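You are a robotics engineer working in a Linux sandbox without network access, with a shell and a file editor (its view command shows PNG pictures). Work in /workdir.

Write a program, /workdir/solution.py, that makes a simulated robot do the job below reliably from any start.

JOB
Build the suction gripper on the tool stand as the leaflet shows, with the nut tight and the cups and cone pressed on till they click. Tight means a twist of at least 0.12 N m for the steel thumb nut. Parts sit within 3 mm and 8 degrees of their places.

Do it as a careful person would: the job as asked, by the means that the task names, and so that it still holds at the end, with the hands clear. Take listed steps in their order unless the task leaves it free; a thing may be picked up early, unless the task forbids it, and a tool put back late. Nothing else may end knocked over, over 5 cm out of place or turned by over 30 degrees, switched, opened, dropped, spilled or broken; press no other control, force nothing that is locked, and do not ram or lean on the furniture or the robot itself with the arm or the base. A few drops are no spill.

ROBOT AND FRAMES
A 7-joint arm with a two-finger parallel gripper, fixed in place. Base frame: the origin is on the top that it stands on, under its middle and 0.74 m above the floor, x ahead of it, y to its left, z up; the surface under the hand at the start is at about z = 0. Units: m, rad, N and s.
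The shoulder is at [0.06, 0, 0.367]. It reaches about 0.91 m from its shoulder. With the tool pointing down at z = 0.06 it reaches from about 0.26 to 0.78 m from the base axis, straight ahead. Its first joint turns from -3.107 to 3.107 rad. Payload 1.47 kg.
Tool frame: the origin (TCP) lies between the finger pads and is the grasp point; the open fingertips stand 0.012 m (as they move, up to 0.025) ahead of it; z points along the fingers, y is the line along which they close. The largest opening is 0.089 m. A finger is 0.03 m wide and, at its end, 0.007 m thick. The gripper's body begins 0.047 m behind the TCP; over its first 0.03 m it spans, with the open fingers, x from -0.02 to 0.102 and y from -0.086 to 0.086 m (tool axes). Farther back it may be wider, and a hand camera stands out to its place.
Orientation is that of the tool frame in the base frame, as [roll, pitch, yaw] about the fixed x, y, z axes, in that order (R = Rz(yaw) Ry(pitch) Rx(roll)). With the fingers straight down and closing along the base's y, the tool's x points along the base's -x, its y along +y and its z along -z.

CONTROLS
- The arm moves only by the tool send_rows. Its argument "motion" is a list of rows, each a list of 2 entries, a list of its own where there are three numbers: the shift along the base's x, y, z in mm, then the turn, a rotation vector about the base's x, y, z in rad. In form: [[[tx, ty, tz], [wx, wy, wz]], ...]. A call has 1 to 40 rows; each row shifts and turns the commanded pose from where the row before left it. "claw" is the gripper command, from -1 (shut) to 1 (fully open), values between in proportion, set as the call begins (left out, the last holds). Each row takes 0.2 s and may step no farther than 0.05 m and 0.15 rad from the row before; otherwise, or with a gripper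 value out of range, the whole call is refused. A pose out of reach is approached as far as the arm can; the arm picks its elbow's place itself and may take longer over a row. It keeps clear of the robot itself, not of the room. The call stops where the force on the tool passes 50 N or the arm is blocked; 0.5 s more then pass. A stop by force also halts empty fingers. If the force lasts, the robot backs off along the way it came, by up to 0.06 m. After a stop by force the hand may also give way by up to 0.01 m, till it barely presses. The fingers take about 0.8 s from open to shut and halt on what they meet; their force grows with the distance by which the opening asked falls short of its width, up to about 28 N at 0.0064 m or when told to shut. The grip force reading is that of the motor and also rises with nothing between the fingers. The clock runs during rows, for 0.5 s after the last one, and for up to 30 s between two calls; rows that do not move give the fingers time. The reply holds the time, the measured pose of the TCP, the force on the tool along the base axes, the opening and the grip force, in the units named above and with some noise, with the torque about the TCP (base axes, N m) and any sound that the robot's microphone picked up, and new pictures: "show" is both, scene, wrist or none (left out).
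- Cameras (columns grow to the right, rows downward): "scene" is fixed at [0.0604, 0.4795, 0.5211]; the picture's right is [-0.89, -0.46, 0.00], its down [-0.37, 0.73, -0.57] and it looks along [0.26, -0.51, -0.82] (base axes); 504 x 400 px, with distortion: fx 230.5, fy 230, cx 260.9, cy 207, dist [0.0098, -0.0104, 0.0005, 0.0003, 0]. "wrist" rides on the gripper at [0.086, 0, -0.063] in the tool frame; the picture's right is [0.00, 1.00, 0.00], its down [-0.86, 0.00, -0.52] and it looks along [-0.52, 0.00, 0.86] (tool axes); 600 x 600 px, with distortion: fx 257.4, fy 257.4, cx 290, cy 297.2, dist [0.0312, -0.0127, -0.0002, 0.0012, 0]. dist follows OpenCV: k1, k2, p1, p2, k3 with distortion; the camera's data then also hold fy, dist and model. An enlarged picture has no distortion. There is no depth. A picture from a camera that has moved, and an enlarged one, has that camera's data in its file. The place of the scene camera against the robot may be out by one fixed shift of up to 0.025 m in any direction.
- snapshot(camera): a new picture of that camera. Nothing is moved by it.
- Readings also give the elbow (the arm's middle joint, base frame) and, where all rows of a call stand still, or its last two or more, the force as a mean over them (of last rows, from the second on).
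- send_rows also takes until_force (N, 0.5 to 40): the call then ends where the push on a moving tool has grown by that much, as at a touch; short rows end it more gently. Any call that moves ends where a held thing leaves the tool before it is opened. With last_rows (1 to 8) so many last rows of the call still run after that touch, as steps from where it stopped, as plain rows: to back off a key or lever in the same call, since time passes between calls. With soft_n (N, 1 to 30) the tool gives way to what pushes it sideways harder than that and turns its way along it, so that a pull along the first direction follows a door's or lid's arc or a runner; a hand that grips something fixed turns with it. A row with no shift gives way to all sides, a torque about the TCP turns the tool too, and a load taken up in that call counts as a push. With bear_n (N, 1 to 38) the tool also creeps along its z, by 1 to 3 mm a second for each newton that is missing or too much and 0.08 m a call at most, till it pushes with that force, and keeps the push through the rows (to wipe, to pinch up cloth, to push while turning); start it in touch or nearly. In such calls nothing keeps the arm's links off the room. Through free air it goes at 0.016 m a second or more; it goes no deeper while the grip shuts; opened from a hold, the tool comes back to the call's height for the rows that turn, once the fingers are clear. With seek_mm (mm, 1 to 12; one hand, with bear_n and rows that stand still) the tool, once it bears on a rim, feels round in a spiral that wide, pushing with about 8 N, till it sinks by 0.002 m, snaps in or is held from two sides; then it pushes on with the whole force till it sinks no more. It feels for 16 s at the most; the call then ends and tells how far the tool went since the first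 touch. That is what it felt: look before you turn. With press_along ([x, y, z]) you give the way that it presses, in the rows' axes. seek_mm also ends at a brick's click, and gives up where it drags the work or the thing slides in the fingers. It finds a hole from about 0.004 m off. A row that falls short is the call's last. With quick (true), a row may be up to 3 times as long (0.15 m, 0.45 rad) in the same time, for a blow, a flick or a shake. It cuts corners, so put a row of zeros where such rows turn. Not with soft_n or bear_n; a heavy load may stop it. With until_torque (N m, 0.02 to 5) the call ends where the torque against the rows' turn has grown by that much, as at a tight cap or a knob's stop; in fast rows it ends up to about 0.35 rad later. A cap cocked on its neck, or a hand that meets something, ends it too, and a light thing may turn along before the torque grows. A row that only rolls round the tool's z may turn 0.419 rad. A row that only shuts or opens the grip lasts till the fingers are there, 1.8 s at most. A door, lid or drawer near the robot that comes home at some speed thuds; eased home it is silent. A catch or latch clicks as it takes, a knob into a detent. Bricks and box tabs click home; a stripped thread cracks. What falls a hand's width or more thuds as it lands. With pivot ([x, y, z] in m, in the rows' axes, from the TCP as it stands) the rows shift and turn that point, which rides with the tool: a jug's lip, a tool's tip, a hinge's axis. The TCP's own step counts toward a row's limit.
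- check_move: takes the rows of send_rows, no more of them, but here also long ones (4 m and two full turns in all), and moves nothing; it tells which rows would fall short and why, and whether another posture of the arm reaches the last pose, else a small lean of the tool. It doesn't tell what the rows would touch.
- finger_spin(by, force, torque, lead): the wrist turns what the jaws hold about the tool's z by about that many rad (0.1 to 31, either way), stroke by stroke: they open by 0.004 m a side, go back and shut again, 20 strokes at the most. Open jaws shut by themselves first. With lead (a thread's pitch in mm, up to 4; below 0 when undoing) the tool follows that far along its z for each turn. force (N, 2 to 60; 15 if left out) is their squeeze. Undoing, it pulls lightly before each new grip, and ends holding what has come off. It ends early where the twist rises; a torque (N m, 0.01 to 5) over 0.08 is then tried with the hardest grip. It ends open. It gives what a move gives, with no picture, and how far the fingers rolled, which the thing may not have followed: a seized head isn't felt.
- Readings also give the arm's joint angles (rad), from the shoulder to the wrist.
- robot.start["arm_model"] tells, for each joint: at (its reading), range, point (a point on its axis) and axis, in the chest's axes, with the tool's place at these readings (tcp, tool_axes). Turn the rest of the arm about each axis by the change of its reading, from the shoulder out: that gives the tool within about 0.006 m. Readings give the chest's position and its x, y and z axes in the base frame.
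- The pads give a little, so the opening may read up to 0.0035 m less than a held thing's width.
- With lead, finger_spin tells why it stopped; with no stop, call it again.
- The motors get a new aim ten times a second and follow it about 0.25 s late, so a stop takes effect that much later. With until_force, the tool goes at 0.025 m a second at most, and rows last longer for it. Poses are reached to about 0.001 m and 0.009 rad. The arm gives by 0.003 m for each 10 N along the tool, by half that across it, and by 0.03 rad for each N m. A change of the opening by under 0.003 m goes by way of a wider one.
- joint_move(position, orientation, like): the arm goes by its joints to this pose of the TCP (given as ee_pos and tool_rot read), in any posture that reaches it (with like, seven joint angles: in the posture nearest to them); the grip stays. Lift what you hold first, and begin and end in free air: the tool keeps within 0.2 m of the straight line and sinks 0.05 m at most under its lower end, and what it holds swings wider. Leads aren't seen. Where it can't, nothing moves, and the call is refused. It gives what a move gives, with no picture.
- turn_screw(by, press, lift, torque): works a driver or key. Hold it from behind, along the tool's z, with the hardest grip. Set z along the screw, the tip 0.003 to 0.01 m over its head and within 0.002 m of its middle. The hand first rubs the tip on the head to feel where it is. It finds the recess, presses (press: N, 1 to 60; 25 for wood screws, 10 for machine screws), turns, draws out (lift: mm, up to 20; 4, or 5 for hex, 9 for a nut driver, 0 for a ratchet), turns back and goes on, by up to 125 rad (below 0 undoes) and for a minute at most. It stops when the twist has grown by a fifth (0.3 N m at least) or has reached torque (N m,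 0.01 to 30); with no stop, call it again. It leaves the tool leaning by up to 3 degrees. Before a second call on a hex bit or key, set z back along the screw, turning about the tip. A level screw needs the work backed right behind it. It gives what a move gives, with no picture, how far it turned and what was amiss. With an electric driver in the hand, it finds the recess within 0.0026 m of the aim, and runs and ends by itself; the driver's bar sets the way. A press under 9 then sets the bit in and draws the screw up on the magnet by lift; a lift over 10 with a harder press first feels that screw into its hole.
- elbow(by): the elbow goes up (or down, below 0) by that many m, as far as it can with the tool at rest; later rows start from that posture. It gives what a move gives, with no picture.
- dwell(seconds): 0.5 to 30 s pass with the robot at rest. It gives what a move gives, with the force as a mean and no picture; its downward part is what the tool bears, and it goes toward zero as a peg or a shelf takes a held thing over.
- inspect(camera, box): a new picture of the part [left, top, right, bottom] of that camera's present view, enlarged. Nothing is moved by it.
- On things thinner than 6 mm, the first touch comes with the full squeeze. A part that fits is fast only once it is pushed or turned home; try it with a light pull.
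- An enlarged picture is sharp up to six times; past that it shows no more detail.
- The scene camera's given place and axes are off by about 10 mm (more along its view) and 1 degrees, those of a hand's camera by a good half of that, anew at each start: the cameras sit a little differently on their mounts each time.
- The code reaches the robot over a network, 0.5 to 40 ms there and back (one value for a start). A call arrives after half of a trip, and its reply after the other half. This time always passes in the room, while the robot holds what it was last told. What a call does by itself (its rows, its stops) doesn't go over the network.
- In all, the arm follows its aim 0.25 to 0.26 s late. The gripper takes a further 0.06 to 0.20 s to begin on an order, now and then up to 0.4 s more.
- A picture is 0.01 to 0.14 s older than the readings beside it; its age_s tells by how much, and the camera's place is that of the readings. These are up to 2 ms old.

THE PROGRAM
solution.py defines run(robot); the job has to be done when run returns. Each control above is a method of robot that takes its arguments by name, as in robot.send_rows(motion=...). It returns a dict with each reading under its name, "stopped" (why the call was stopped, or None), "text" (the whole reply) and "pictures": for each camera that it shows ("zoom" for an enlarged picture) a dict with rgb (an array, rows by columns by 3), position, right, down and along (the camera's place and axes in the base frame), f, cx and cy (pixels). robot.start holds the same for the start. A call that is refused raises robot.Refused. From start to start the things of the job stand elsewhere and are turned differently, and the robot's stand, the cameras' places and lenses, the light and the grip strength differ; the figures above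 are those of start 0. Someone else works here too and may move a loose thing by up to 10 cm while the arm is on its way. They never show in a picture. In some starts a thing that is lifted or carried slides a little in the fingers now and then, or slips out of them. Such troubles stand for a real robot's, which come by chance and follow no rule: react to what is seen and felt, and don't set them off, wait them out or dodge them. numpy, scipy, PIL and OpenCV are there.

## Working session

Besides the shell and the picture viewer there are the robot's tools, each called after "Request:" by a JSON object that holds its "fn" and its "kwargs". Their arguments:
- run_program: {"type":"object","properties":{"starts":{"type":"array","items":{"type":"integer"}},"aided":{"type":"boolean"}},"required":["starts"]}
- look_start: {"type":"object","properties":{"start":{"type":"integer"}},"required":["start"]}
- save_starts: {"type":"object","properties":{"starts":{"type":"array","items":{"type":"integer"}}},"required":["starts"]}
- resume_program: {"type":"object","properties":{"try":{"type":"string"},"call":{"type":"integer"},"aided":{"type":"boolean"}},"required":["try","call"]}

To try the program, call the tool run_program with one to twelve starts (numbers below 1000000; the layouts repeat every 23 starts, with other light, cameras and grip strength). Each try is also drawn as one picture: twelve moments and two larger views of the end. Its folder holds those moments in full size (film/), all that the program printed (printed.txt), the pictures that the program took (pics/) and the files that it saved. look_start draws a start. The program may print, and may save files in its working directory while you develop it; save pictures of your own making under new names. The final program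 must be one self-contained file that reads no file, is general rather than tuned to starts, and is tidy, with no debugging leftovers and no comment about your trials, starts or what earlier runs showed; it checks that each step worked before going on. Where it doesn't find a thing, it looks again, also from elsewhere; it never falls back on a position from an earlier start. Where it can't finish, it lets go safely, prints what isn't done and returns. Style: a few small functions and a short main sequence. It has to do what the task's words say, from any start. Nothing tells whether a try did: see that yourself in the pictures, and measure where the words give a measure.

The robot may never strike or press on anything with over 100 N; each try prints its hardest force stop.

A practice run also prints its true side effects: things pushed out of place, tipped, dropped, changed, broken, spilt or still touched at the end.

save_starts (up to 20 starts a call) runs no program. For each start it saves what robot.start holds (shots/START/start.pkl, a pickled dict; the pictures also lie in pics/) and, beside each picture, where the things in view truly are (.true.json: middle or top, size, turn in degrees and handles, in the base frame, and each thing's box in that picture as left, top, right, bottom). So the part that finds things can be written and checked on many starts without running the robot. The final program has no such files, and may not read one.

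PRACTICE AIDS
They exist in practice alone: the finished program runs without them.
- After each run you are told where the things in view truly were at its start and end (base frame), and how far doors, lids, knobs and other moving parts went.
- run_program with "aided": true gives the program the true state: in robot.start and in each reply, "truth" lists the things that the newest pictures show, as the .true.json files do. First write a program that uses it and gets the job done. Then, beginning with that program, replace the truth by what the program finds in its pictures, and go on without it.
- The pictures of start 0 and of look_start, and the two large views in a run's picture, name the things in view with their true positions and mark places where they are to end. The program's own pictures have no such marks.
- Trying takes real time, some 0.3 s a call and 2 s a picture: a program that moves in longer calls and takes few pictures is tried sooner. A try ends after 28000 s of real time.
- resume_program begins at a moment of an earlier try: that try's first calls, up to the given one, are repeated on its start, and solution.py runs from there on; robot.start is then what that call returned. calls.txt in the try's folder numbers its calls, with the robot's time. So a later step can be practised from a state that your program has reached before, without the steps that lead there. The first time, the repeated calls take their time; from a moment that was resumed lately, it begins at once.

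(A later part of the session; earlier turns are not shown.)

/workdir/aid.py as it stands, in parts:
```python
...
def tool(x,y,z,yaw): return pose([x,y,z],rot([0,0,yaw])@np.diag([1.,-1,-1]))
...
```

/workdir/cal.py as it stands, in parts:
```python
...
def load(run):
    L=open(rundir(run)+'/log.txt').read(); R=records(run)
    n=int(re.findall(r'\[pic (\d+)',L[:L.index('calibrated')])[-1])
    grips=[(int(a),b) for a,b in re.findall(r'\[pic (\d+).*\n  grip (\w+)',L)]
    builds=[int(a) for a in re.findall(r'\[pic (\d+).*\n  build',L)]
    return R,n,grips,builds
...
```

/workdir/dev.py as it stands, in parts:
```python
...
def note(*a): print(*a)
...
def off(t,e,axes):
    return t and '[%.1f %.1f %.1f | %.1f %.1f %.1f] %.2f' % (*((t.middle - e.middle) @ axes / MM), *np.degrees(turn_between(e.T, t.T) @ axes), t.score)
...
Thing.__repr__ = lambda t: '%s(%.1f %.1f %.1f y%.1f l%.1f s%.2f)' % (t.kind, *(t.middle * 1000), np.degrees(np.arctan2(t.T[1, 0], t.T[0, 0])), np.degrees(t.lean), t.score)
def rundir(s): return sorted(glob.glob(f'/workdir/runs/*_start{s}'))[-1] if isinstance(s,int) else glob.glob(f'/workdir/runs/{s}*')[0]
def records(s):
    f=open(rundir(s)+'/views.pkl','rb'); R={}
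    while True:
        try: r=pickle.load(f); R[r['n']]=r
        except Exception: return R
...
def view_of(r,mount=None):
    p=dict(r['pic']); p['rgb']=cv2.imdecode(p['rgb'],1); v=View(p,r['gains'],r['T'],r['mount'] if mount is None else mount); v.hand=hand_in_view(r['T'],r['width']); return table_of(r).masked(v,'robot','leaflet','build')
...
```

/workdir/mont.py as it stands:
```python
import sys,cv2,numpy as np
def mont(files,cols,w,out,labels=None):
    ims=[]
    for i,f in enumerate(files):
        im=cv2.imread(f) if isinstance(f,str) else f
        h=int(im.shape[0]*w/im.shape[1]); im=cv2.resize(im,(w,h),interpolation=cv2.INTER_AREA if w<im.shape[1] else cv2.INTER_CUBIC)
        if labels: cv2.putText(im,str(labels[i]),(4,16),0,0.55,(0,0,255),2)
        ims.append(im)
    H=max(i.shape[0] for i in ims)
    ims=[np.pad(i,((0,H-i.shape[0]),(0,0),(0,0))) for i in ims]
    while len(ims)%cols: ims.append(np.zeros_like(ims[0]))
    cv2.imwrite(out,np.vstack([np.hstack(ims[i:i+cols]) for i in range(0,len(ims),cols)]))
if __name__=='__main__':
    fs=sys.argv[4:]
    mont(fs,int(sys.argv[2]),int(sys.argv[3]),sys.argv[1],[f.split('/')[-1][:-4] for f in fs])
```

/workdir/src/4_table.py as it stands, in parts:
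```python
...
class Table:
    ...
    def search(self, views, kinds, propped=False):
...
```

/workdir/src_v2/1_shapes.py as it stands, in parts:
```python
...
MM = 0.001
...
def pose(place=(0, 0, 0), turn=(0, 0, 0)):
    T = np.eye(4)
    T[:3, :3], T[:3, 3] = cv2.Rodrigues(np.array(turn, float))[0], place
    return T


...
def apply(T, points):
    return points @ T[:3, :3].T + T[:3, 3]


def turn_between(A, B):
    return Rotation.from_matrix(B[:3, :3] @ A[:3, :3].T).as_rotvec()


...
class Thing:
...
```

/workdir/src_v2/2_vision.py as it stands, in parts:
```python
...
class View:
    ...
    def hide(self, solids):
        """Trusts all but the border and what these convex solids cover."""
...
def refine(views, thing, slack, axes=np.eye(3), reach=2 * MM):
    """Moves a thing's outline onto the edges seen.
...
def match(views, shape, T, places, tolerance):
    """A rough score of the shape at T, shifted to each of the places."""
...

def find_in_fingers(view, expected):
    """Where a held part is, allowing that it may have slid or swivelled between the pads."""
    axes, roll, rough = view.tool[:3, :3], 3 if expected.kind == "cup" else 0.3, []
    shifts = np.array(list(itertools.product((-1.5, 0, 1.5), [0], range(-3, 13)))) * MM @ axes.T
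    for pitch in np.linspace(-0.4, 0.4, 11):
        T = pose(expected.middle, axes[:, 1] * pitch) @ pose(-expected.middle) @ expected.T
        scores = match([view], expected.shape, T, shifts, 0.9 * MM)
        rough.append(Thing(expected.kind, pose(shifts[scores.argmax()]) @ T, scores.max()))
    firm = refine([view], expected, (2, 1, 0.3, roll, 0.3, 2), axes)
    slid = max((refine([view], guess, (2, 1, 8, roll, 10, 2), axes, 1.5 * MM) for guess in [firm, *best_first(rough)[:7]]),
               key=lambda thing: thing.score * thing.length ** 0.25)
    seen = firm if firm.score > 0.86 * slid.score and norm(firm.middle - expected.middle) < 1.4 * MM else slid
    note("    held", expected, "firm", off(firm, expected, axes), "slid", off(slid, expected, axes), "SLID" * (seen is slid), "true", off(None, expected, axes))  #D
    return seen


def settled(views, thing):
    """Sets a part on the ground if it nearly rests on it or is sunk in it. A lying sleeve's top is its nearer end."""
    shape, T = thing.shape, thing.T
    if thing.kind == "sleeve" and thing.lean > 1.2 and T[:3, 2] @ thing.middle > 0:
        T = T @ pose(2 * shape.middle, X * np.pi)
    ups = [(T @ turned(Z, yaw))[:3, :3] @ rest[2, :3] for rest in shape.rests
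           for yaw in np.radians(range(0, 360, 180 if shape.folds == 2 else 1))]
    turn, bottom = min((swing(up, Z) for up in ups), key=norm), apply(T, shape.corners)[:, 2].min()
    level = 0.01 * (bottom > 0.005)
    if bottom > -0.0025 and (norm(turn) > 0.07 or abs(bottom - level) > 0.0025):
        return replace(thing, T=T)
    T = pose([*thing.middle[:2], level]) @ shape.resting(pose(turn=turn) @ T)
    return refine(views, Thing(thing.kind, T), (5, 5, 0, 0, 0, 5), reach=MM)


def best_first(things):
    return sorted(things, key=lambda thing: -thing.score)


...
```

View /workdir/view/a.png

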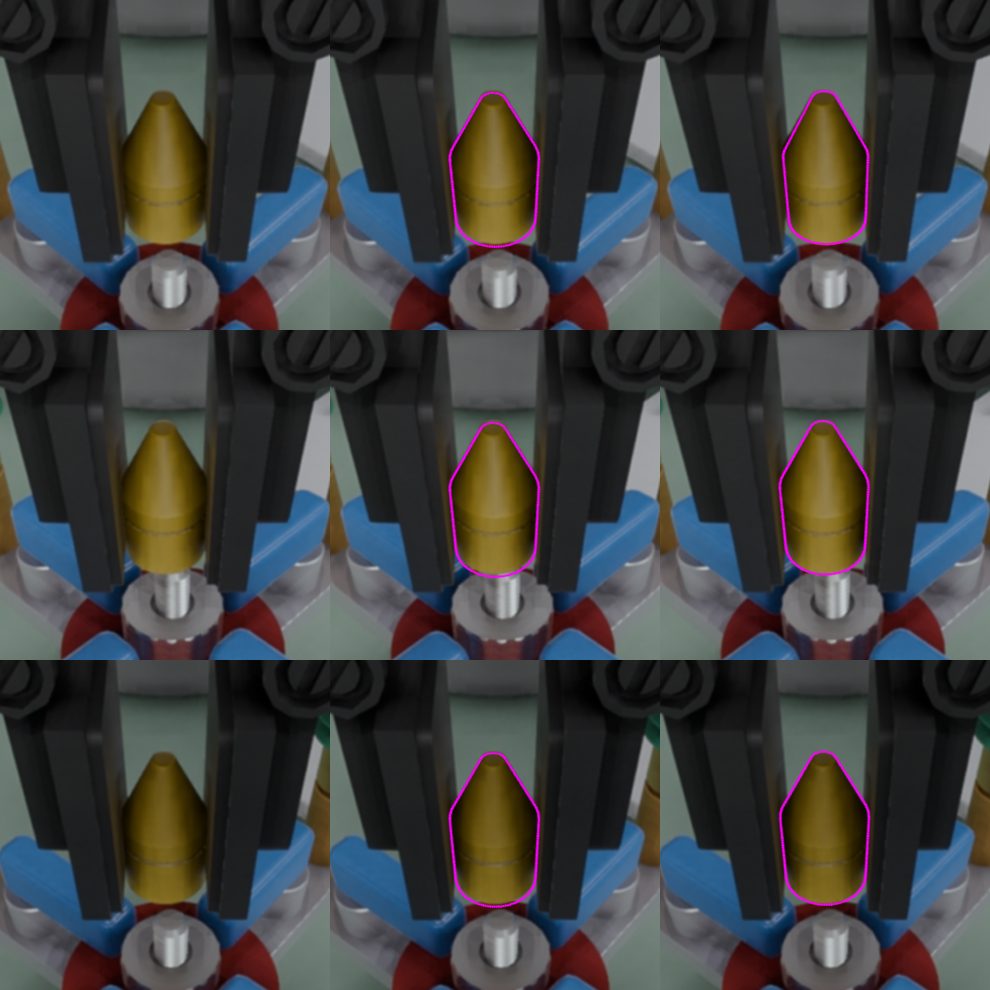

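```bash
cd /workdir && grep -H "SLID" runs/0{1,2}*/log.txt | sed 's/runs\///; s/\/log.txt: *held//; s/([^)]*)//' | cut -c1-190 | tail -50; echo; python3 - <<'E'
import re,glob
for f in sorted(glob.glob('/workdir/runs/0[12]*/log.txt')):
    for l in open(f):
        m=re.search(r'held (\w+).*true \[(\S+) (\S+) (\S+)\] tilt (\d+)',l)
        if m and 'SLID' not in l and (abs(float(m[2]))>1.3 or abs(float(m[4]))>1.6 or int(m[5])>3): print(f[14:26],re.sub(r'\([^)]*\)','',l.strip())[:170])
E
```

```text
016_start17 sleeve sleeve(139.4 -438.5 62.4 y-29.0 l0.1 s0.53) sleeve(138.2 -435.1 59.0 y-28.6 l8.2 s0.65) SLID ([0.14, -0.438, 0.062], -7.0, 0)
016_start17 cup cup(298.1 -539.3 64.8 y-65.6 l0.1 s0.56) cup(298.7 -540.2 66.0 y-65.7 l0.4 s0.63) SLID ([0.298, -0.539, 0.065], -179.0, 2)
016_start17 adapter adapter(247.0 -312.2 94.5 y-0.8 l0.1 s0.64) adapter(247.1 -312.7 95.6 y-0.4 l1.1 s0.72) SLID ([0.247, -0.312, 0.094], -180.0, 0)
016_start5 sleeve sleeve(537.8 23.8 64.8 y12.7 l0.1 s0.48) sleeve(540.1 23.9 65.9 y12.5 l0.8 s0.60) SLID ([0.539, 0.022, 0.065], -128.0, 1)
016_start5 cup cup(480.5 100.8 66.2 y43.4 l0.1 s0.44) cup(481.6 101.1 67.6 y43.3 l1.2 s0.52) SLID ([0.481, 0.099, 0.066], -61.0, 4)
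016_start5 cup cup(559.5 -60.0 65.5 y-17.0 l0.3 s0.44) cup(560.8 -60.1 67.0 y-17.0 l0.2 s0.52) SLID ([0.56, -0.062, 0.065], -85.0, 2)
016_start5 cup cup(556.7 -58.4 63.3 y-16.9 l0.1 s0.29) cup(554.2 -57.2 65.4 y-18.7 l32.0 s0.45) SLID ([0.559, -0.06, 0.066], -85.0, 5)
016_start5 adapter adapter(359.8 -8.7 94.9 y45.3 l0.3 s0.49) adapter(360.2 -8.7 96.2 y45.3 l1.6 s0.60) SLID ([0.36, -0.011, 0.095], 135.0, 0)
017_start17 adapter firm [0.0 0.0 -0.4 | 0.0 -0.0 0.5] 0.67 slid [0.3 -0.0 -1.3 | 0.0 1.3 0.1] 0.74 SLID true [0.3 0.4 0.1] tilt 0
017_start5 adapter firm [-0.3 0.1 -0.3 | 0.0 -0.0 0.2] 0.52 slid [-0.3 0.1 -1.1 | 0.0 1.6 0.0] 0.61 SLID true [-0.8 0.3 0.4] tilt 0
018_start7 nut firm [2.3 -0.2 0.1 | -0.0 -0.0 0.0] 0.53 slid [-1.0 0.0 4.4 | -0.1 -0.0 -0.1] 0.73 SLID true [0.4 -0.0 3.4] tilt 2
018_start7 cone firm [-0.3 0.0 0.1 | 0.0 -0.0 0.2] 0.76 slid [-5.6 -0.0 9.8 | -0.0 -8.8 -0.1] 0.82 SLID true [0.1 -0.4 -0.1] tilt 0
018_start7 cone firm [-0.3 0.0 0.2 | 0.0 0.1 -0.2] 0.82 slid [-2.3 0.0 2.5 | 0.0 -2.3 -0.2] 0.88 SLID true [0.2 0.2 0.3] tilt 90
018_start7 cone firm [-0.0 0.0 0.3 | 0.0 0.1 0.1] 0.78 slid [-2.2 0.0 2.8 | -0.0 -2.2 0.1] 0.87 SLID true [0.5 -0.1 0.7] tilt 90
018_start7 cone firm [-0.9 0.1 -0.1 | -0.0 -0.0 0.4] 0.73 slid [-1.4 0.1 0.7 | -0.1 -15.4 0.7] 0.88 SLID true [-0.4 0.6 -0.8] tilt 117
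018_start7 cone firm [-0.4 -0.0 0.3 | 0.0 0.1 -0.1] 0.78 slid [-2.9 -0.0 3.2 | -0.0 -3.0 -0.2] 0.86 SLID true [-0.6 -0.1 0.3] tilt 90
018_start7 cone firm [-0.1 0.0 0.3 | 0.0 0.1 -0.5] 0.77 slid [-2.5 -0.0 3.1 | 0.0 -2.1 -0.6] 0.87 SLID true [-0.0 -0.0 0.3] tilt 90
018_start7 cone firm [-1.1 -0.0 -0.1 | -0.0 -0.0 -0.6] 0.74 slid [-2.0 -0.1 1.0 | -0.2 -17.9 -1.1] 0.90 SLID true [-0.1 -0.2 -0.6] tilt 118
018_start7 cone firm [-0.3 0.0 0.3 | 0.0 0.1 0.0] 0.80 slid [-2.4 -0.0 2.6 | 0.0 -2.0 -0.0] 0.87 SLID true [-0.5 0.4 0.2] tilt 90
018_start7 cone firm [-1.2 0.0 -0.1 | -0.0 -0.1 -0.3] 0.69 slid [-1.4 -0.1 0.2 | 0.1 -17.6 -1.0] 0.87 SLID true [0.0 -0.4 -0.6] tilt 117
018_start7 cone firm [-0.4 -0.0 0.3 | 0.0 0.1 -0.1] 0.76 slid [-3.2 -0.0 3.6 | -0.0 -3.3 -0.1] 0.86 SLID true [-0.7 -0.1 0.5] tilt 90
018_start7 cone firm [0.1 -0.0 0.3 | -0.0 0.1 -0.1] 0.78 slid [-2.5 -0.0 3.3 | -0.0 -3.0 -0.1] 0.87 SLID true [-0.4 -0.2 -0.0] tilt 90
018_start7 cone firm [-0.4 0.0 0.3 | 0.0 0.1 0.1] 0.78 slid [-2.9 0.0 3.2 | 0.0 -2.9 0.0] 0.87 SLID true [-0.3 -0.2 -0.1] tilt 90
018_start7 cone firm [-0.6 -0.0 0.3 | 0.0 0.1 -0.0] 0.80 slid [-3.1 -0.0 3.1 | -0.0 -3.0 -0.1] 0.86 SLID true [-0.7 0.4 0.3] tilt 90
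018_start7 cone firm [-0.4 -0.0 0.3 | 0.0 0.1 -0.2] 0.80 slid [-2.9 -0.0 3.1 | -0.0 -3.3 -0.3] 0.88 SLID true [-0.4 -0.5 0.5] tilt 90
018_start7 cone firm [-0.0 0.0 0.3 | -0.0 0.1 -0.0] 0.79 slid [-2.4 -0.0 3.0 | 0.0 -2.5 -0.1] 0.86 SLID true [0.4 -0.3 0.9] tilt 90
018_start7 cone firm [0.0 0.0 0.3 | 0.0 0.1 0.1] 0.76 slid [-2.8 0.0 3.6 | -0.0 -3.0 0.0] 0.87 SLID true [-0.3 -0.0 0.5] tilt 90
018_start7 cone firm [-0.2 0.0 0.3 | -0.0 0.1 0.1] 0.77 slid [-2.5 -0.0 3.0 | -0.0 -2.3 0.1] 0.86 SLID true [-0.6 0.1 1.0] tilt 90
018_start7 cone firm [-0.2 0.0 0.3 | -0.0 0.1 0.0] 0.79 slid [-2.8 -0.0 3.3 | -0.0 -2.9 0.0] 0.88 SLID true [-0.6 0.3 0.3] tilt 90
018_start7 cone firm [-0.3 0.0 -0.0 | -0.0 -0.0 0.3] 0.75 slid [-2.0 0.0 1.9 | -0.0 -15.9 0.3] 0.87 SLID true [-0.0 0.3 0.6] tilt 116
018_start7 cone firm [-0.2 0.0 0.3 | 0.0 0.1 0.1] 0.79 slid [-2.5 0.0 2.9 | -0.0 -2.5 0.1] 0.88 SLID true [0.3 0.2 0.4] tilt 90
018_start7 cone firm [-0.2 0.0 0.3 | 0.0 0.1 -0.1] 0.80 slid [-2.4 0.0 2.8 | 0.0 -2.5 -0.1] 0.86 SLID true [0.2 0.1 -0.4] tilt 90
018_start7 cone firm [-0.1 0.0 0.3 | 0.0 0.1 0.0] 0.79 slid [-2.3 0.0 2.8 | 0.0 -2.3 -0.0] 0.87 SLID true [-0.5 0.5 -0.1] tilt 90
018_start7 cone firm [0.1 0.0 0.3 | 0.0 0.1 0.1] 0.79 slid [-2.4 0.0 3.1 | 0.0 -3.1 0.1] 0.87 SLID true [0.0 -0.2 0.0] tilt 90
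018_start7 cone firm [-0.2 0.0 0.3 | -0.0 0.1 -0.0] 0.80 slid [-2.5 0.0 2.8 | -0.0 -2.4 -0.1] 0.87 SLID true [-0.3 0.2 0.4] tilt 90
018_start7 cone firm [0.1 0.0 0.1 | -0.0 -0.0 0.2] 0.78 slid [-1.9 0.0 2.4 | 0.0 -12.7 0.2] 0.88 SLID true [-0.4 0.1 1.0] tilt 114
018_start7 cone firm [-0.2 0.0 0.3 | 0.0 0.1 -0.0] 0.76 slid [-2.7 0.0 3.2 | 0.0 -2.2 -0.0] 0.87 SLID true [-0.9 0.0 0.8] tilt 90
019_start4 bridge firm [1.6 0.1 0.1 | -0.0 -0.0 -0.3] 0.63 slid [-2.1 0.1 4.8 | 0.0 -3.0 -0.0] 0.86 SLID true [-0.1 0.3 2.4] tilt 1
019_start4 bridge firm [1.6 0.2 0.1 | 0.0 0.0 -0.6] 0.69 slid [-1.0 0.2 3.5 | 0.0 -1.8 -0.2] 0.82 SLID true [0.6 0.4 2.5] tilt 0
019_start9 bridge firm [1.9 0.4 0.1 | 0.0 -0.0 -1.8] 0.69 slid [-0.4 0.0 3.5 | 0.0 0.5 -0.5] 0.78 SLID true [0.4 0.4 2.6] tilt 1
019_start9 sleeve firm [1.8 0.2 0.3 | -0.0 -0.1 0.2] 0.61 slid [-1.2 -0.0 3.0 | 0.1 0.5 0.2] 0.75 SLID true [-0.8 0.1 2.8] tilt 0
021_start4 adapter firm [0.2 -0.2 0.1 | 0.0 0.0 -0.5] 0.56 slid [-1.1 -0.1 2.5 | -0.0 0.1 -0.4] 0.77 SLID true [-0.5 0.6 2.6] tilt 1
021_start7 cone firm [3.3 0.6 0.0 | 0.0 -0.0 -0.5] 0.66 slid [-3.0 -0.2 7.7 | -0.0 2.8 0.3] 0.84 SLID true [-0.0 0.5 4.9] tilt 1
023_start13 cone firm [-0.4 -0.5 -0.0 | 0.1 -0.0 -0.0] 0.63 slid [-4.3 -0.2 3.6 | 0.3 6.1 -0.5] 0.77 SLID true [-0.3 -0.2 -0.2] tilt 0

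017_start1/l held sleeve firm [-0.6 -0.0 -0.1 | 0.0 -0.0 0.1] 0.71 slid [-0.7 -0.0 -0.0 | 0.0 -0.5 0.1] 0.71  true [-0.6 -0.5 0.3] tilt 90
017_start1/l held sleeve firm [-0.4 -0.1 0.0 | 0.0 0.0 0.4] 0.73 slid [-0.9 -0.2 9.4 | -0.2 25.2 0.7] 0.73  true [-0.7 0.4 1.1] tilt 180
017_start1/l held sleeve firm [-0.2 -0.1 0.0 | 0.0 0.0 0.0] 0.73 slid [-0.8 -0.1 0.7 | 0.1 1.3 0.0] 0.74  true [-0.1 -0.5 -0.3] tilt 179
017_start1/l held sleeve firm [-0.0 -0.0 0.0 | 0.0 0.0 0.0] 0.74 slid [-1.2 0.0 1.3 | 0.0 2.0 -0.0] 0.76  true [0.2 0.7 0.3] tilt 179
017_start17/ held bridge firm [-0.5 -0.3 -0.0 | 0.0 -0.0 1.2] 0.47 slid [-0.0 -0.4 -0.9 | 0.0 -1.7 1.3] 0.47  true [0.2 -0.3 -0.5] tilt 109
017_start5/l held cup firm [-0.4 -0.0 -0.1 | -0.0 -0.0 -0.0] 0.55 slid [0.1 -0.0 -0.9 | 0.0 -1.1 0.0] 0.59  true [-0.0 0.1 0.2] tilt 108
017_start5/l held sleeve firm [0.1 -0.0 -0.1 | -0.0 0.1 -0.1] 0.74 slid [0.2 -0.0 -0.2 | -0.0 1.6 -0.1] 0.76  true [1.5 0.4 -1.3] tilt 0
018_start7/l held cone firm [-0.9 -0.0 0.2 | -0.0 0.1 -0.2] 0.85 slid [-2.8 -0.0 2.4 | -0.0 -2.9 -0.3] 0.89  true [0.0 0.3 -0.4] tilt 90
018_start7/l held cone firm [-1.1 0.0 0.2 | -0.0 0.0 -0.0] 0.84 slid [-2.5 0.0 1.8 | 0.0 -2.0 -0.0] 0.87  true [0.3 -0.3 -0.6] tilt 90
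018_start7/l held cone firm [-0.6 0.0 0.2 | 0.0 0.0 -0.0] 0.86 slid [-2.3 0.0 2.0 | -0.0 -2.5 -0.0] 0.89  true [-0.1 0.1 -0.1] tilt 90
018_start7/l held cone firm [-1.2 0.0 0.1 | 0.0 0.0 0.2] 0.88 slid [-2.5 0.0 1.6 | 0.0 -2.4 0.2] 0.89  true [-0.2 0.4 -1.3] tilt 90
018_start7/l held cone firm [-1.4 0.0 0.1 | -0.0 -0.0 -0.1] 0.86 slid [-2.9 0.0 1.8 | -0.0 -3.3 -0.1] 0.88  true [-0.1 -0.1 -1.1] tilt 90
018_start7/l held cone firm [-0.7 0.0 0.2 | -0.0 0.1 -0.0] 0.83 slid [-2.7 0.0 2.4 | 0.0 -3.0 0.0] 0.87  true [0.1 0.3 -0.7] tilt 90
018_start7/l held cone firm [-0.7 0.0 0.1 | 0.0 0.0 0.1] 0.86 slid [-1.9 0.0 1.5 | -0.0 -1.8 0.1] 0.89  true [0.6 -0.3 -0.5] tilt 90
018_start7/l held cone firm [-0.2 0.0 0.2 | 0.0 0.1 -0.1] 0.82 slid [-2.4 0.0 2.8 | -0.0 -2.8 -0.1] 0.87  true [0.2 0.3 0.2] tilt 90
018_start7/l held cone firm [-0.4 0.0 0.2 | -0.0 0.1 0.1] 0.82 slid [-2.2 -0.0 2.2 | 0.0 -2.2 0.0] 0.86  true [-0.2 0.2 -0.3] tilt 90
018_start7/l held cone firm [-0.9 -0.1 0.0 | -0.0 -0.0 -0.1] 0.81 slid [-1.7 -0.0 1.3 | 0.0 -1.8 -0.0] 0.82  true [-0.5 0.1 -0.9] tilt 90
018_start7/l held cone firm [-0.8 -0.0 0.2 | 0.0 0.0 -0.0] 0.83 slid [-2.4 -0.0 2.0 | -0.0 -2.4 0.0] 0.86  true [-0.2 -0.3 0.1] tilt 90
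018_start7/l held cone firm [-1.5 0.0 0.0 | 0.0 -0.0 -0.0] 0.86 slid [-2.5 0.0 1.2 | -0.0 -2.5 0.0] 0.87  true [-0.7 -0.1 -1.9] tilt 90
018_start7/l held cone firm [-0.7 0.0 0.2 | 0.0 0.1 -0.2] 0.82 slid [-2.5 0.0 2.3 | 0.0 -2.7 -0.2] 0.86  true [-0.0 -0.4 -0.9] tilt 90
018_start7/l held cone firm [-0.0 0.0 0.2 | 0.0 0.1 0.2] 0.81 slid [-2.0 0.0 2.5 | -0.0 -2.5 0.2] 0.87  true [-0.1 0.6 -0.4] tilt 90
018_start7/l held cone firm [-0.4 -0.1 0.2 | -0.0 0.1 -1.0] 0.81 slid [-2.8 -0.1 3.0 | -0.2 -3.8 -1.0] 0.87  true [-0.2 0.3 -0.2] tilt 90
018_start7/l held cone firm [-0.9 0.0 0.1 | -0.0 0.0 -0.2] 0.83 slid [-2.5 0.0 2.0 | 0.0 -3.2 -0.2] 0.86  true [-0.2 -0.1 -1.5] tilt 90
018_start7/l held cone firm [-1.5 0.0 0.0 | 0.0 -0.0 -0.1] 0.87 slid [-2.6 0.0 1.2 | 0.0 -2.2 -0.1] 0.88  true [-0.1 -0.2 -1.7] tilt 90
018_start7/l held cone firm [-0.7 0.0 0.2 | 0.0 0.1 -0.0] 0.80 slid [-2.7 0.0 2.6 | 0.0 -2.3 -0.1] 0.86  true [-0.2 -0.1 0.7] tilt 90
018_start7/l held cone firm [-0.3 0.0 0.2 | -0.0 0.1 -0.2] 0.83 slid [-2.4 -0.0 2.5 | -0.0 -2.8 -0.1] 0.88  true [-0.4 0.3 -0.3] tilt 90
019_start4/l held manifold firm [-0.3 0.1 -0.0 | 0.0 -0.1 0.0] 0.89 slid [-0.3 0.1 0.0 | -0.0 -0.2 -0.0] 0.89  true [-0.1 -0.2 0.1] tilt 180
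019_start4/l held manifold firm [-0.0 0.0 0.0 | 0.0 -0.1 -0.0] 0.89 slid [-0.0 0.0 0.1 | -0.0 -0.1 -0.0] 0.89  true [-0.3 -0.4 -0.1] tilt 180
019_start4/l held nut firm [-0.0 0.0 0.0 | 0.0 -0.0 0.1] 0.77 slid [-0.2 -0.0 0.2 | 0.0 -0.4 0.1] 0.77  true [1.4 -0.0 -0.6] tilt 1
019_start4/l held bridge firm [0.0 0.0 0.0 | 0.0 -0.0 -0.0] 0.84 slid [0.4 0.0 -0.3 | 0.0 0.6 -0.1] 0.84  true [2.3 0.1 -2.8] tilt 2
019_start4/l held bridge firm [-0.0 -0.0 0.0 | 0.0 0.0 0.1] 0.77 slid [0.5 -0.0 -0.5 | 0.0 0.8 0.1] 0.77  true [2.1 0.3 -1.1] tilt 2
019_start5/l held nut firm [0.1 0.1 0.0 | -0.0 -0.0 0.0] 0.64 slid [-0.2 0.1 0.3 | -0.0 -0.4 0.0] 0.65  true [0.7 0.3 -3.5] tilt 180
019_start5/l held nut firm [-0.0 0.0 0.0 | -0.0 0.0 0.0] 0.63 slid [-0.5 -0.0 0.5 | -0.0 -0.6 0.0] 0.63  true [0.3 0.3 -3.2] tilt 180
021_start14/ held bridge firm [-0.2 0.0 0.0 | -0.0 -0.0 -0.0] 0.76 slid [-1.2 -0.0 1.1 | -0.0 -1.7 0.1] 0.77  true [1.4 0.2 -1.1] tilt 0
021_start14/ held cup firm [-0.1 -0.1 0.1 | 0.8 -0.0 -0.0] 0.77 slid [-0.6 -0.1 0.7 | 0.8 -0.1 0.1] 0.78  true [1.4 -0.4 0.2] tilt 1
021_start14/ held cone firm [-0.1 -0.0 0.1 | -0.1 -0.0 0.0] 0.80 slid [-1.1 -0.1 1.1 | -0.2 1.3 -0.0] 0.82  true [1.4 0.2 -0.6] tilt 0
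021_start5/l held bridge firm [1.3 -0.2 0.1 | -0.0 -0.0 1.2] 0.63 slid [-0.8 -0.2 3.2 | 0.1 -1.6 0.9] 0.72  true [-0.2 0.2 1.8] tilt 1
021_start5/l held bridge firm [0.0 -0.0 0.1 | -0.0 0.0 0.0] 0.60 slid [-2.3 -0.0 3.3 | -0.1 -1.7 -0.3] 0.69  true [-1.4 0.4 1.4] tilt 1
021_start6/l held sleeve firm [1.3 -0.2 0.3 | 0.1 -0.1 0.2] 0.70 slid [-1.3 0.0 3.0 | 0.0 0.6 0.2] 0.81  true [0.7 -0.2 2.0] tilt 0
021_start7/l held cone firm [0.0 0.0 -0.0 | -0.0 -0.0 0.1] 0.82 slid [1.6 0.1 -1.7 | -0.1 -2.6 -0.2] 0.84  true [3.4 0.3 -2.9] tilt 3
022_start2/l held bridge firm [-0.1 -0.2 0.1 | -0.0 0.0 0.5] 0.72 slid [-1.7 -0.2 1.9 | 0.0 -2.0 0.2] 0.76  true [1.4 -0.4 -0.7] tilt 0
023_start13/ held cone firm [-0.1 0.1 0.0 | 0.0 -0.0 -0.3] 0.80 slid [-1.2 0.0 1.1 | 0.0 1.8 -0.4] 0.80  true [4.3 0.2 -3.7] tilt 6
```

```bash
cd /workdir && cp -r src src_v3 && cat ed.py && cat > e1.py <<'E'
from ed import sub
import re
s=open('src/2_vision.py').read()
a=s.index('def find_in_fingers'); b=s.index('def settled')
new='''def find_in_fingers(view, expected):
    """Where a held part is, allowing that it may have sunk or swivelled between the pads."""
    axes, roll, rough = view.tool[:3, :3], 3 if expected.kind == "cup" else 0.3, []
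    pivot, shifts = apply(view.tool, 0.018 * Z), np.outer(range(-12, 4), MM * Z)
    for pitch in np.linspace(-0.4, 0.4, 17):
        T = pose(pivot, axes[:, 1] * pitch) @ pose(-pivot) @ expected.T
        scores = match([view], expected.shape, T, shifts, 0.9 * MM)
        rough.append(Thing(expected.kind, pose(shifts[scores.argmax()]) @ T, scores.max()))
    firm = refine([view], expected, (2, 1, 0.2, roll, 0.3, 2), axes)
    slid = max((refine([view], guess, (0.2, 1, 8, roll, 4, 2), axes) for guess in [expected, *best_first(rough)[:7]]),
               key=lambda thing: thing.score * thing.length ** 0.25)
    seen = firm if firm.score > 0.8 * slid.score and (firm.middle - expected.middle) @ axes[:, 0] < MM else slid
    note("    held", expected, "firm", off(firm, expected, axes), "slid", off(slid, expected, axes), "SLID" * (seen is slid), "true", off(None, expected, axes))  #D
    return seen


'''
open('src/2_vision.py','w').write(s[:a]+new+s[b:])
E
python3 e1.py; cat > t22.py <<'E'
# collect first line-up pictures with truth
from dev import *
out=[]
for d in sorted(glob.glob('runs/019_*')+glob.glob('runs/02*')+['runs/018_start7']):
    try: R=records(d[5:]+'/')
    except Exception as e: print(d,e); continue
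    for n,r in R.items():
        if r['held'] and not R[n-1]['held']:
            e=Thing(r['held'][0],r['T']@r['held'][1]); c=[t for t in r['truth'] if t['name'].endswith(e.kind) and norm(t['centre']-e.middle)<.015 and t['tilt']<30]
            if c: r['tag']=d[5:]+':%d'%n; r['true']=np.array(c[0]['centre']); r.pop('build',0); out.append(r)
pickle.dump(out,open('held2.pkl','wb')); print(len(out))
E
python3 t22.py; cat > t23.py <<'E'
from dev import *
import dev
res={}
for r in pickle.load(open('held2.pkl','rb'))[int(sys.argv[1])::2]:
    kind=r['held'][0]; v=view_of(r); v.hide(v.hand[:10:5] if kind=='cup' else []); e=Thing(kind,r['T']@r['held'][1]); ax=r['T'][:3,:3]
    L=[]; dev.note=lambda *a:L.append(a)
    t=find_in_fingers(v,e); err=np.r_[(t.middle-r['true'])@ax/MM,np.degrees(turn_between(e.T,t.T)@ax[:,1])]
    res.setdefault(kind,[]).append(err)
    if 'SLID' in L[0] or abs(err[0])>1.3: print(r['tag'],kind,*L[0][2:7],'true',((r['true']-e.middle)@ax/MM).round(1))
for k,a in res.items():
    a=np.array(a); print(k,len(a),'mean',a.mean(0).round(2),'sd',a.std(0).round(2),'max',abs(a).max(0).round(1))
E
python3 t23.py 0 > o0.txt & python3 t23.py 1 > o1.txt; wait; cat o0.txt o1.txt
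```

```text
def sub(f,*pairs):
    import glob
    f=glob.glob(f'/workdir/src/{f}*')[0]; s=open(f).read()
    for a,b in zip(pairs[::2],pairs[1::2]):
        assert s.count(a)==1,(f,s.count(a),a)
        s=s.replace(a,b)
    open(f,'w').write(s)
runs/018_start7 [Errno 20] Not a directory: '/workdir/runs/018_start7/log.txt/views.pkl'
runs/019_start10 [Errno 20] Not a directory: '/workdir/runs/019_start10/log.txt/views.pkl'
runs/019_start11 [Errno 20] Not a directory: '/workdir/runs/019_start11/log.txt/views.pkl'
runs/019_start17 [Errno 20] Not a directory: '/workdir/runs/019_start17/log.txt/views.pkl'
runs/019_start21 [Errno 20] Not a directory: '/workdir/runs/019_start21/log.txt/views.pkl'
runs/019_start4 [Errno 20] Not a directory: '/workdir/runs/019_start4/log.txt/views.pkl'
runs/019_start5 [Errno 20] Not a directory: '/workdir/runs/019_start5/log.txt/views.pkl'
runs/019_start6 [Errno 20] Not a directory: '/workdir/runs/019_start6/log.txt/views.pkl'
runs/019_start9 [Errno 20] Not a directory: '/workdir/runs/019_start9/log.txt/views.pkl'
runs/020_start11 [Errno 2] No such file or directory: '/workdir/runs/020_start11/pics/views.pkl'
runs/021_start10 [Errno 20] Not a directory: '/workdir/runs/021_start10/log.txt/views.pkl'
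runs/021_start11 [Errno 20] Not a directory: '/workdir/runs/021_start11/log.txt/views.pkl'
runs/021_start14 [Errno 20] Not a directory: '/workdir/runs/021_start14/log.txt/views.pkl'
runs/021_start4 [Errno 20] Not a directory: '/workdir/runs/021_start4/log.txt/views.pkl'
runs/021_start5 [Errno 20] Not a directory: '/workdir/runs/021_start5/log.txt/views.pkl'
runs/021_start6 [Errno 20] Not a directory: '/workdir/runs/021_start6/log.txt/views.pkl'
runs/021_start7 [Errno 20] Not a directory: '/workdir/runs/021_start7/log.txt/views.pkl'
runs/021_start9 [Errno 20] Not a directory: '/workdir/runs/021_start9/log.txt/views.pkl'
runs/022_start11 [Errno 20] Not a directory: '/workdir/runs/022_start11/log.txt/views.pkl'
runs/022_start12 [Errno 20] Not a directory: '/workdir/runs/022_start12/log.txt/views.pkl'
runs/022_start17 [Errno 20] Not a directory: '/workdir/runs/022_start17/log.txt/views.pkl'
runs/022_start2 [Errno 20] Not a directory: '/workdir/runs/022_start2/log.txt/views.pkl'
runs/022_start21 [Errno 20] Not a directory: '/workdir/runs/022_start21/log.txt/views.pkl'
runs/022_start22 [Errno 20] Not a directory: '/workdir/runs/022_start22/log.txt/views.pkl'
runs/022_start29 [Errno 20] Not a directory: '/workdir/runs/022_start29/log.txt/views.pkl'
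runs/022_start5 [Errno 20] Not a directory: '/workdir/runs/022_start5/log.txt/views.pkl'
runs/023_start0 [Errno 20] Not a directory: '/workdir/runs/023_start0/log.txt/views.pkl'
runs/023_start13 [Errno 20] Not a directory: '/workdir/runs/023_start13/log.txt/views.pkl'
runs/023_start16 [Errno 20] Not a directory: '/workdir/runs/023_start16/log.txt/views.pkl'
runs/023_start18 [Errno 20] Not a directory: '/workdir/runs/023_start18/log.txt/views.pkl'
runs/023_start22 [Errno 20] Not a directory: '/workdir/runs/023_start22/log.txt/views.pkl'
runs/023_start29 [Errno 20] Not a directory: '/workdir/runs/023_start29/log.txt/views.pkl'
runs/023_start5 [Errno 20] Not a directory: '/workdir/runs/023_start5/log.txt/views.pkl'
runs/023_start8 [Errno 20] Not a directory: '/workdir/runs/023_start8/log.txt/views.pkl'
0
```

```bash
cd /workdir && sed -i "s|else glob.glob(f'/workdir/runs/{s}\*')\[0\]|else sorted(glob.glob(f'/workdir/runs/{s}*'))[0]|" dev.py && sed -i "s|d\[5:\]+'/')|d[5:])|" t22.py && python3 t22.py; python3 t23.py 0 > o0.txt & python3 t23.py 1 > o1.txt; wait; cat o0.txt o1.txt; df -h . | tail -1
```

```text
runs/020_start11 [Errno 2] No such file or directory: '/workdir/runs/020_start11/views.pkl'
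367
019_start4:101 bridge firm [1.6 0.0 0.0 | -0.0 -0.0 -0.1] 0.64 slid [-1.4 0.1 4.2 | 0.0 -2.4 -0.0] 0.86 SLID true [-0.1  0.3  2.4]
019_start9:138 bridge firm [1.9 0.4 0.0 | 0.0 -0.0 -1.8] 0.69 slid [-0.5 0.0 3.6 | -0.0 0.3 -0.5] 0.78 SLID true [0.4 0.4 2.6]
021_start4:39 adapter firm [0.3 -0.2 0.0 | 0.0 0.0 -0.5] 0.55 slid [-1.2 -0.1 2.5 | 0.0 0.4 -0.3] 0.76 SLID true [-0.5  0.6  2.6]
021_start7:159 cone firm [3.3 0.6 0.0 | 0.0 -0.0 -0.5] 0.66 slid [0.1 -0.1 4.3 | -0.1 -2.0 0.1] 0.81 SLID true [-0.   0.5  4.9]
022_start21:176 cone firm [-0.5 -0.0 0.0 | 0.0 -0.0 -0.0] 0.68 slid [-0.1 -0.0 -0.3 | 0.0 -0.8 0.1] 0.68  true [ 1.2 -0.  -0.1]
023_start22:101 bridge firm [1.2 -0.4 -0.0 | -0.0 -0.0 1.4] 0.74 slid [0.9 -0.5 0.3 | -0.1 -0.4 1.3] 0.74 SLID true [ 1.3  0.4 -0.3]
sleeve 42 mean [-0.2  -0.04  0.09 -0.03] sd [0.4  0.36 0.32 0.03] max [1.  0.7 1.1 0.1]
cross 18 mean [-0.1  -0.01 -0.13  0.  ] sd [0.3  0.41 0.31 0.07] max [0.7 0.8 0.6 0.2]
nut 17 mean [-0.25  0.01  0.14 -0.01] sd [0.38 0.3  0.39 0.02] max [1.  0.6 0.9 0. ]
bridge 48 mean [-0.47  0.02  0.35 -0.05] sd [0.4  0.4  0.5  0.35] max [1.2 1.  1.8 2.4]
cup 26 mean [-0.22  0.11  0.11 -0.02] sd [0.36 0.33 0.24 0.01] max [1.1 0.7 0.6 0. ]
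adapter 11 mean [-0.04 -0.04  0.09  0.12] sd [0.45 0.31 0.36 0.1 ] max [0.8 0.7 0.6 0.4]
manifold 9 mean [-0.02  0.01 -0.02 -0.12] sd [0.33 0.23 0.2  0.05] max [0.7 0.3 0.3 0.2]
cone 13 mean [-0.63  0.    0.19 -0.22] sd [0.5  0.32 0.4  0.52] max [1.7 0.6 0.8 2. ]
018_start7:55 nut firm [2.6 -0.1 0.0 | -0.0 -0.0 -0.0] 0.56 slid [-0.5 0.0 4.0 | -0.1 -0.7 -0.1] 0.71 SLID true [ 0.4 -0.   3.4]
019_start4:123 bridge firm [1.6 0.3 0.0 | 0.0 -0.0 -0.6] 0.69 slid [-0.9 0.2 3.4 | 0.0 -1.8 -0.2] 0.82 SLID true [0.6 0.4 2.5]
019_start9:151 sleeve firm [2.0 0.2 0.1 | -0.0 -0.1 0.2] 0.60 slid [-0.9 -0.0 2.7 | 0.1 -0.4 0.2] 0.74 SLID true [-0.8  0.1  2.8]
021_start14:128 cup firm [-0.0 -0.1 0.1 | 0.8 -0.0 -0.0] 0.77 slid [-0.3 -0.1 0.4 | 0.8 -0.0 -0.0] 0.77  true [ 1.4 -0.4  0.2]
021_start4:125 sleeve firm [1.2 -0.2 0.1 | 0.0 -0.1 -0.0] 0.73 slid [-0.0 -0.1 1.3 | -0.0 -0.3 -0.0] 0.78 SLID true [0.1 0.4 1.6]
021_start5:76 bridge firm [1.3 -0.2 0.0 | -0.0 -0.0 1.1] 0.63 slid [-0.5 -0.2 2.8 | -0.0 -1.0 1.0] 0.72 SLID true [-0.2  0.2  1.8]
021_start6:131 sleeve firm [1.5 -0.2 0.1 | 0.1 -0.1 0.2] 0.70 slid [-0.8 0.0 2.4 | 0.1 -0.5 0.3] 0.81 SLID true [ 0.7 -0.2  2. ]
adapter 19 mean [-0.25 -0.02  0.07  0.09] sd [0.42 0.34 0.23 0.01] max [1.  0.7 0.5 0.1]
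manifold 17 mean [-0.09  0.    0.04 -0.13] sd [0.32 0.27 0.33 0.12] max [0.8 0.6 0.7 0.4]
nut 9 mean [-0.2  -0.01  0.19 -0.08] sd [0.58 0.2  0.47 0.22] max [1.1 0.3 0.8 0.7]
bridge 46 mean [-0.37 -0.    0.35 -0.05] sd [0.38 0.42 0.36 0.3 ] max [1.4 1.3 1.1 1.8]
sleeve 43 mean [-0.07 -0.03 -0.02 -0.05] sd [0.47 0.27 0.3  0.1 ] max [1.5 0.6 0.6 0.5]
cup 32 mean [-0.35 -0.03  0.02 -0.02] sd [0.45 0.27 0.32 0.02] max [1.4 0.7 0.8 0.1]
cone 6 mean [-0.38  0.23  0.25 -0.04] sd [0.27 0.38 0.34 0.03] max [0.8 0.8 0.8 0.1]
cross 11 mean [-0.04 -0.01  0.02 -0.01] sd [0.36 0.32 0.43 0.1 ] max [0.7 0.5 0.7 0.2]
/dev/vda        252G  7.6G   74G  10% /
```

```bash
cd /workdir && python3 - <<'E'
import re,glob,collections
H=collections.defaultdict(list)
for f in sorted(glob.glob('/workdir/runs/02[123]*/log.txt')):
    last=None
    for l in open(f):
        m=re.match(r"STEP Step\(kind='(\w+)'",l)
        if m: kind=m[1]
        m=re.match(r'      (\d+\.\d) \[',l)
        if m: last=float(m[1])
        elif last is not None and not l.startswith('   !'): H[kind].append(last); last=None
for k,h in H.items(): print(k,len(h),sorted(h)[:3],sorted(h)[-10:])
E
```

```text
adapter 21 [33.4, 33.6, 33.8] [33.9, 33.9, 33.9, 33.9, 34.2, 34.2, 34.2, 34.2, 34.4, 34.5]
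cross 20 [55.7, 56.0, 56.0] [56.2, 56.3, 56.3, 56.3, 56.3, 56.4, 56.5, 56.5, 56.5, 56.6]
manifold 20 [65.6, 65.6, 65.7] [65.9, 65.9, 65.9, 66.0, 66.0, 66.1, 66.1, 66.2, 66.2, 66.3]
nut 20 [86.3, 86.3, 86.4] [86.6, 86.6, 86.7, 86.7, 86.7, 86.8, 86.8, 86.8, 86.9, 86.9]
bridge 79 [67.1, 67.2, 67.3] [67.9, 67.9, 67.9, 68.0, 68.0, 68.1, 68.1, 68.2, 69.1, 69.7]
sleeve 76 [71.4, 71.7, 71.7] [72.9, 72.9, 72.9, 72.9, 72.9, 72.9, 73.0, 73.0, 73.0, 74.4]
cup 75 [96.2, 96.8, 96.8] [97.9, 97.9, 97.9, 97.9, 97.9, 97.9, 98.0, 98.0, 98.0, 103.3]
cone 18 [93.0, 93.6, 93.7] [94.0, 94.1, 94.1, 94.2, 94.2, 94.2, 94.3, 94.3, 94.5, 99.4]
```

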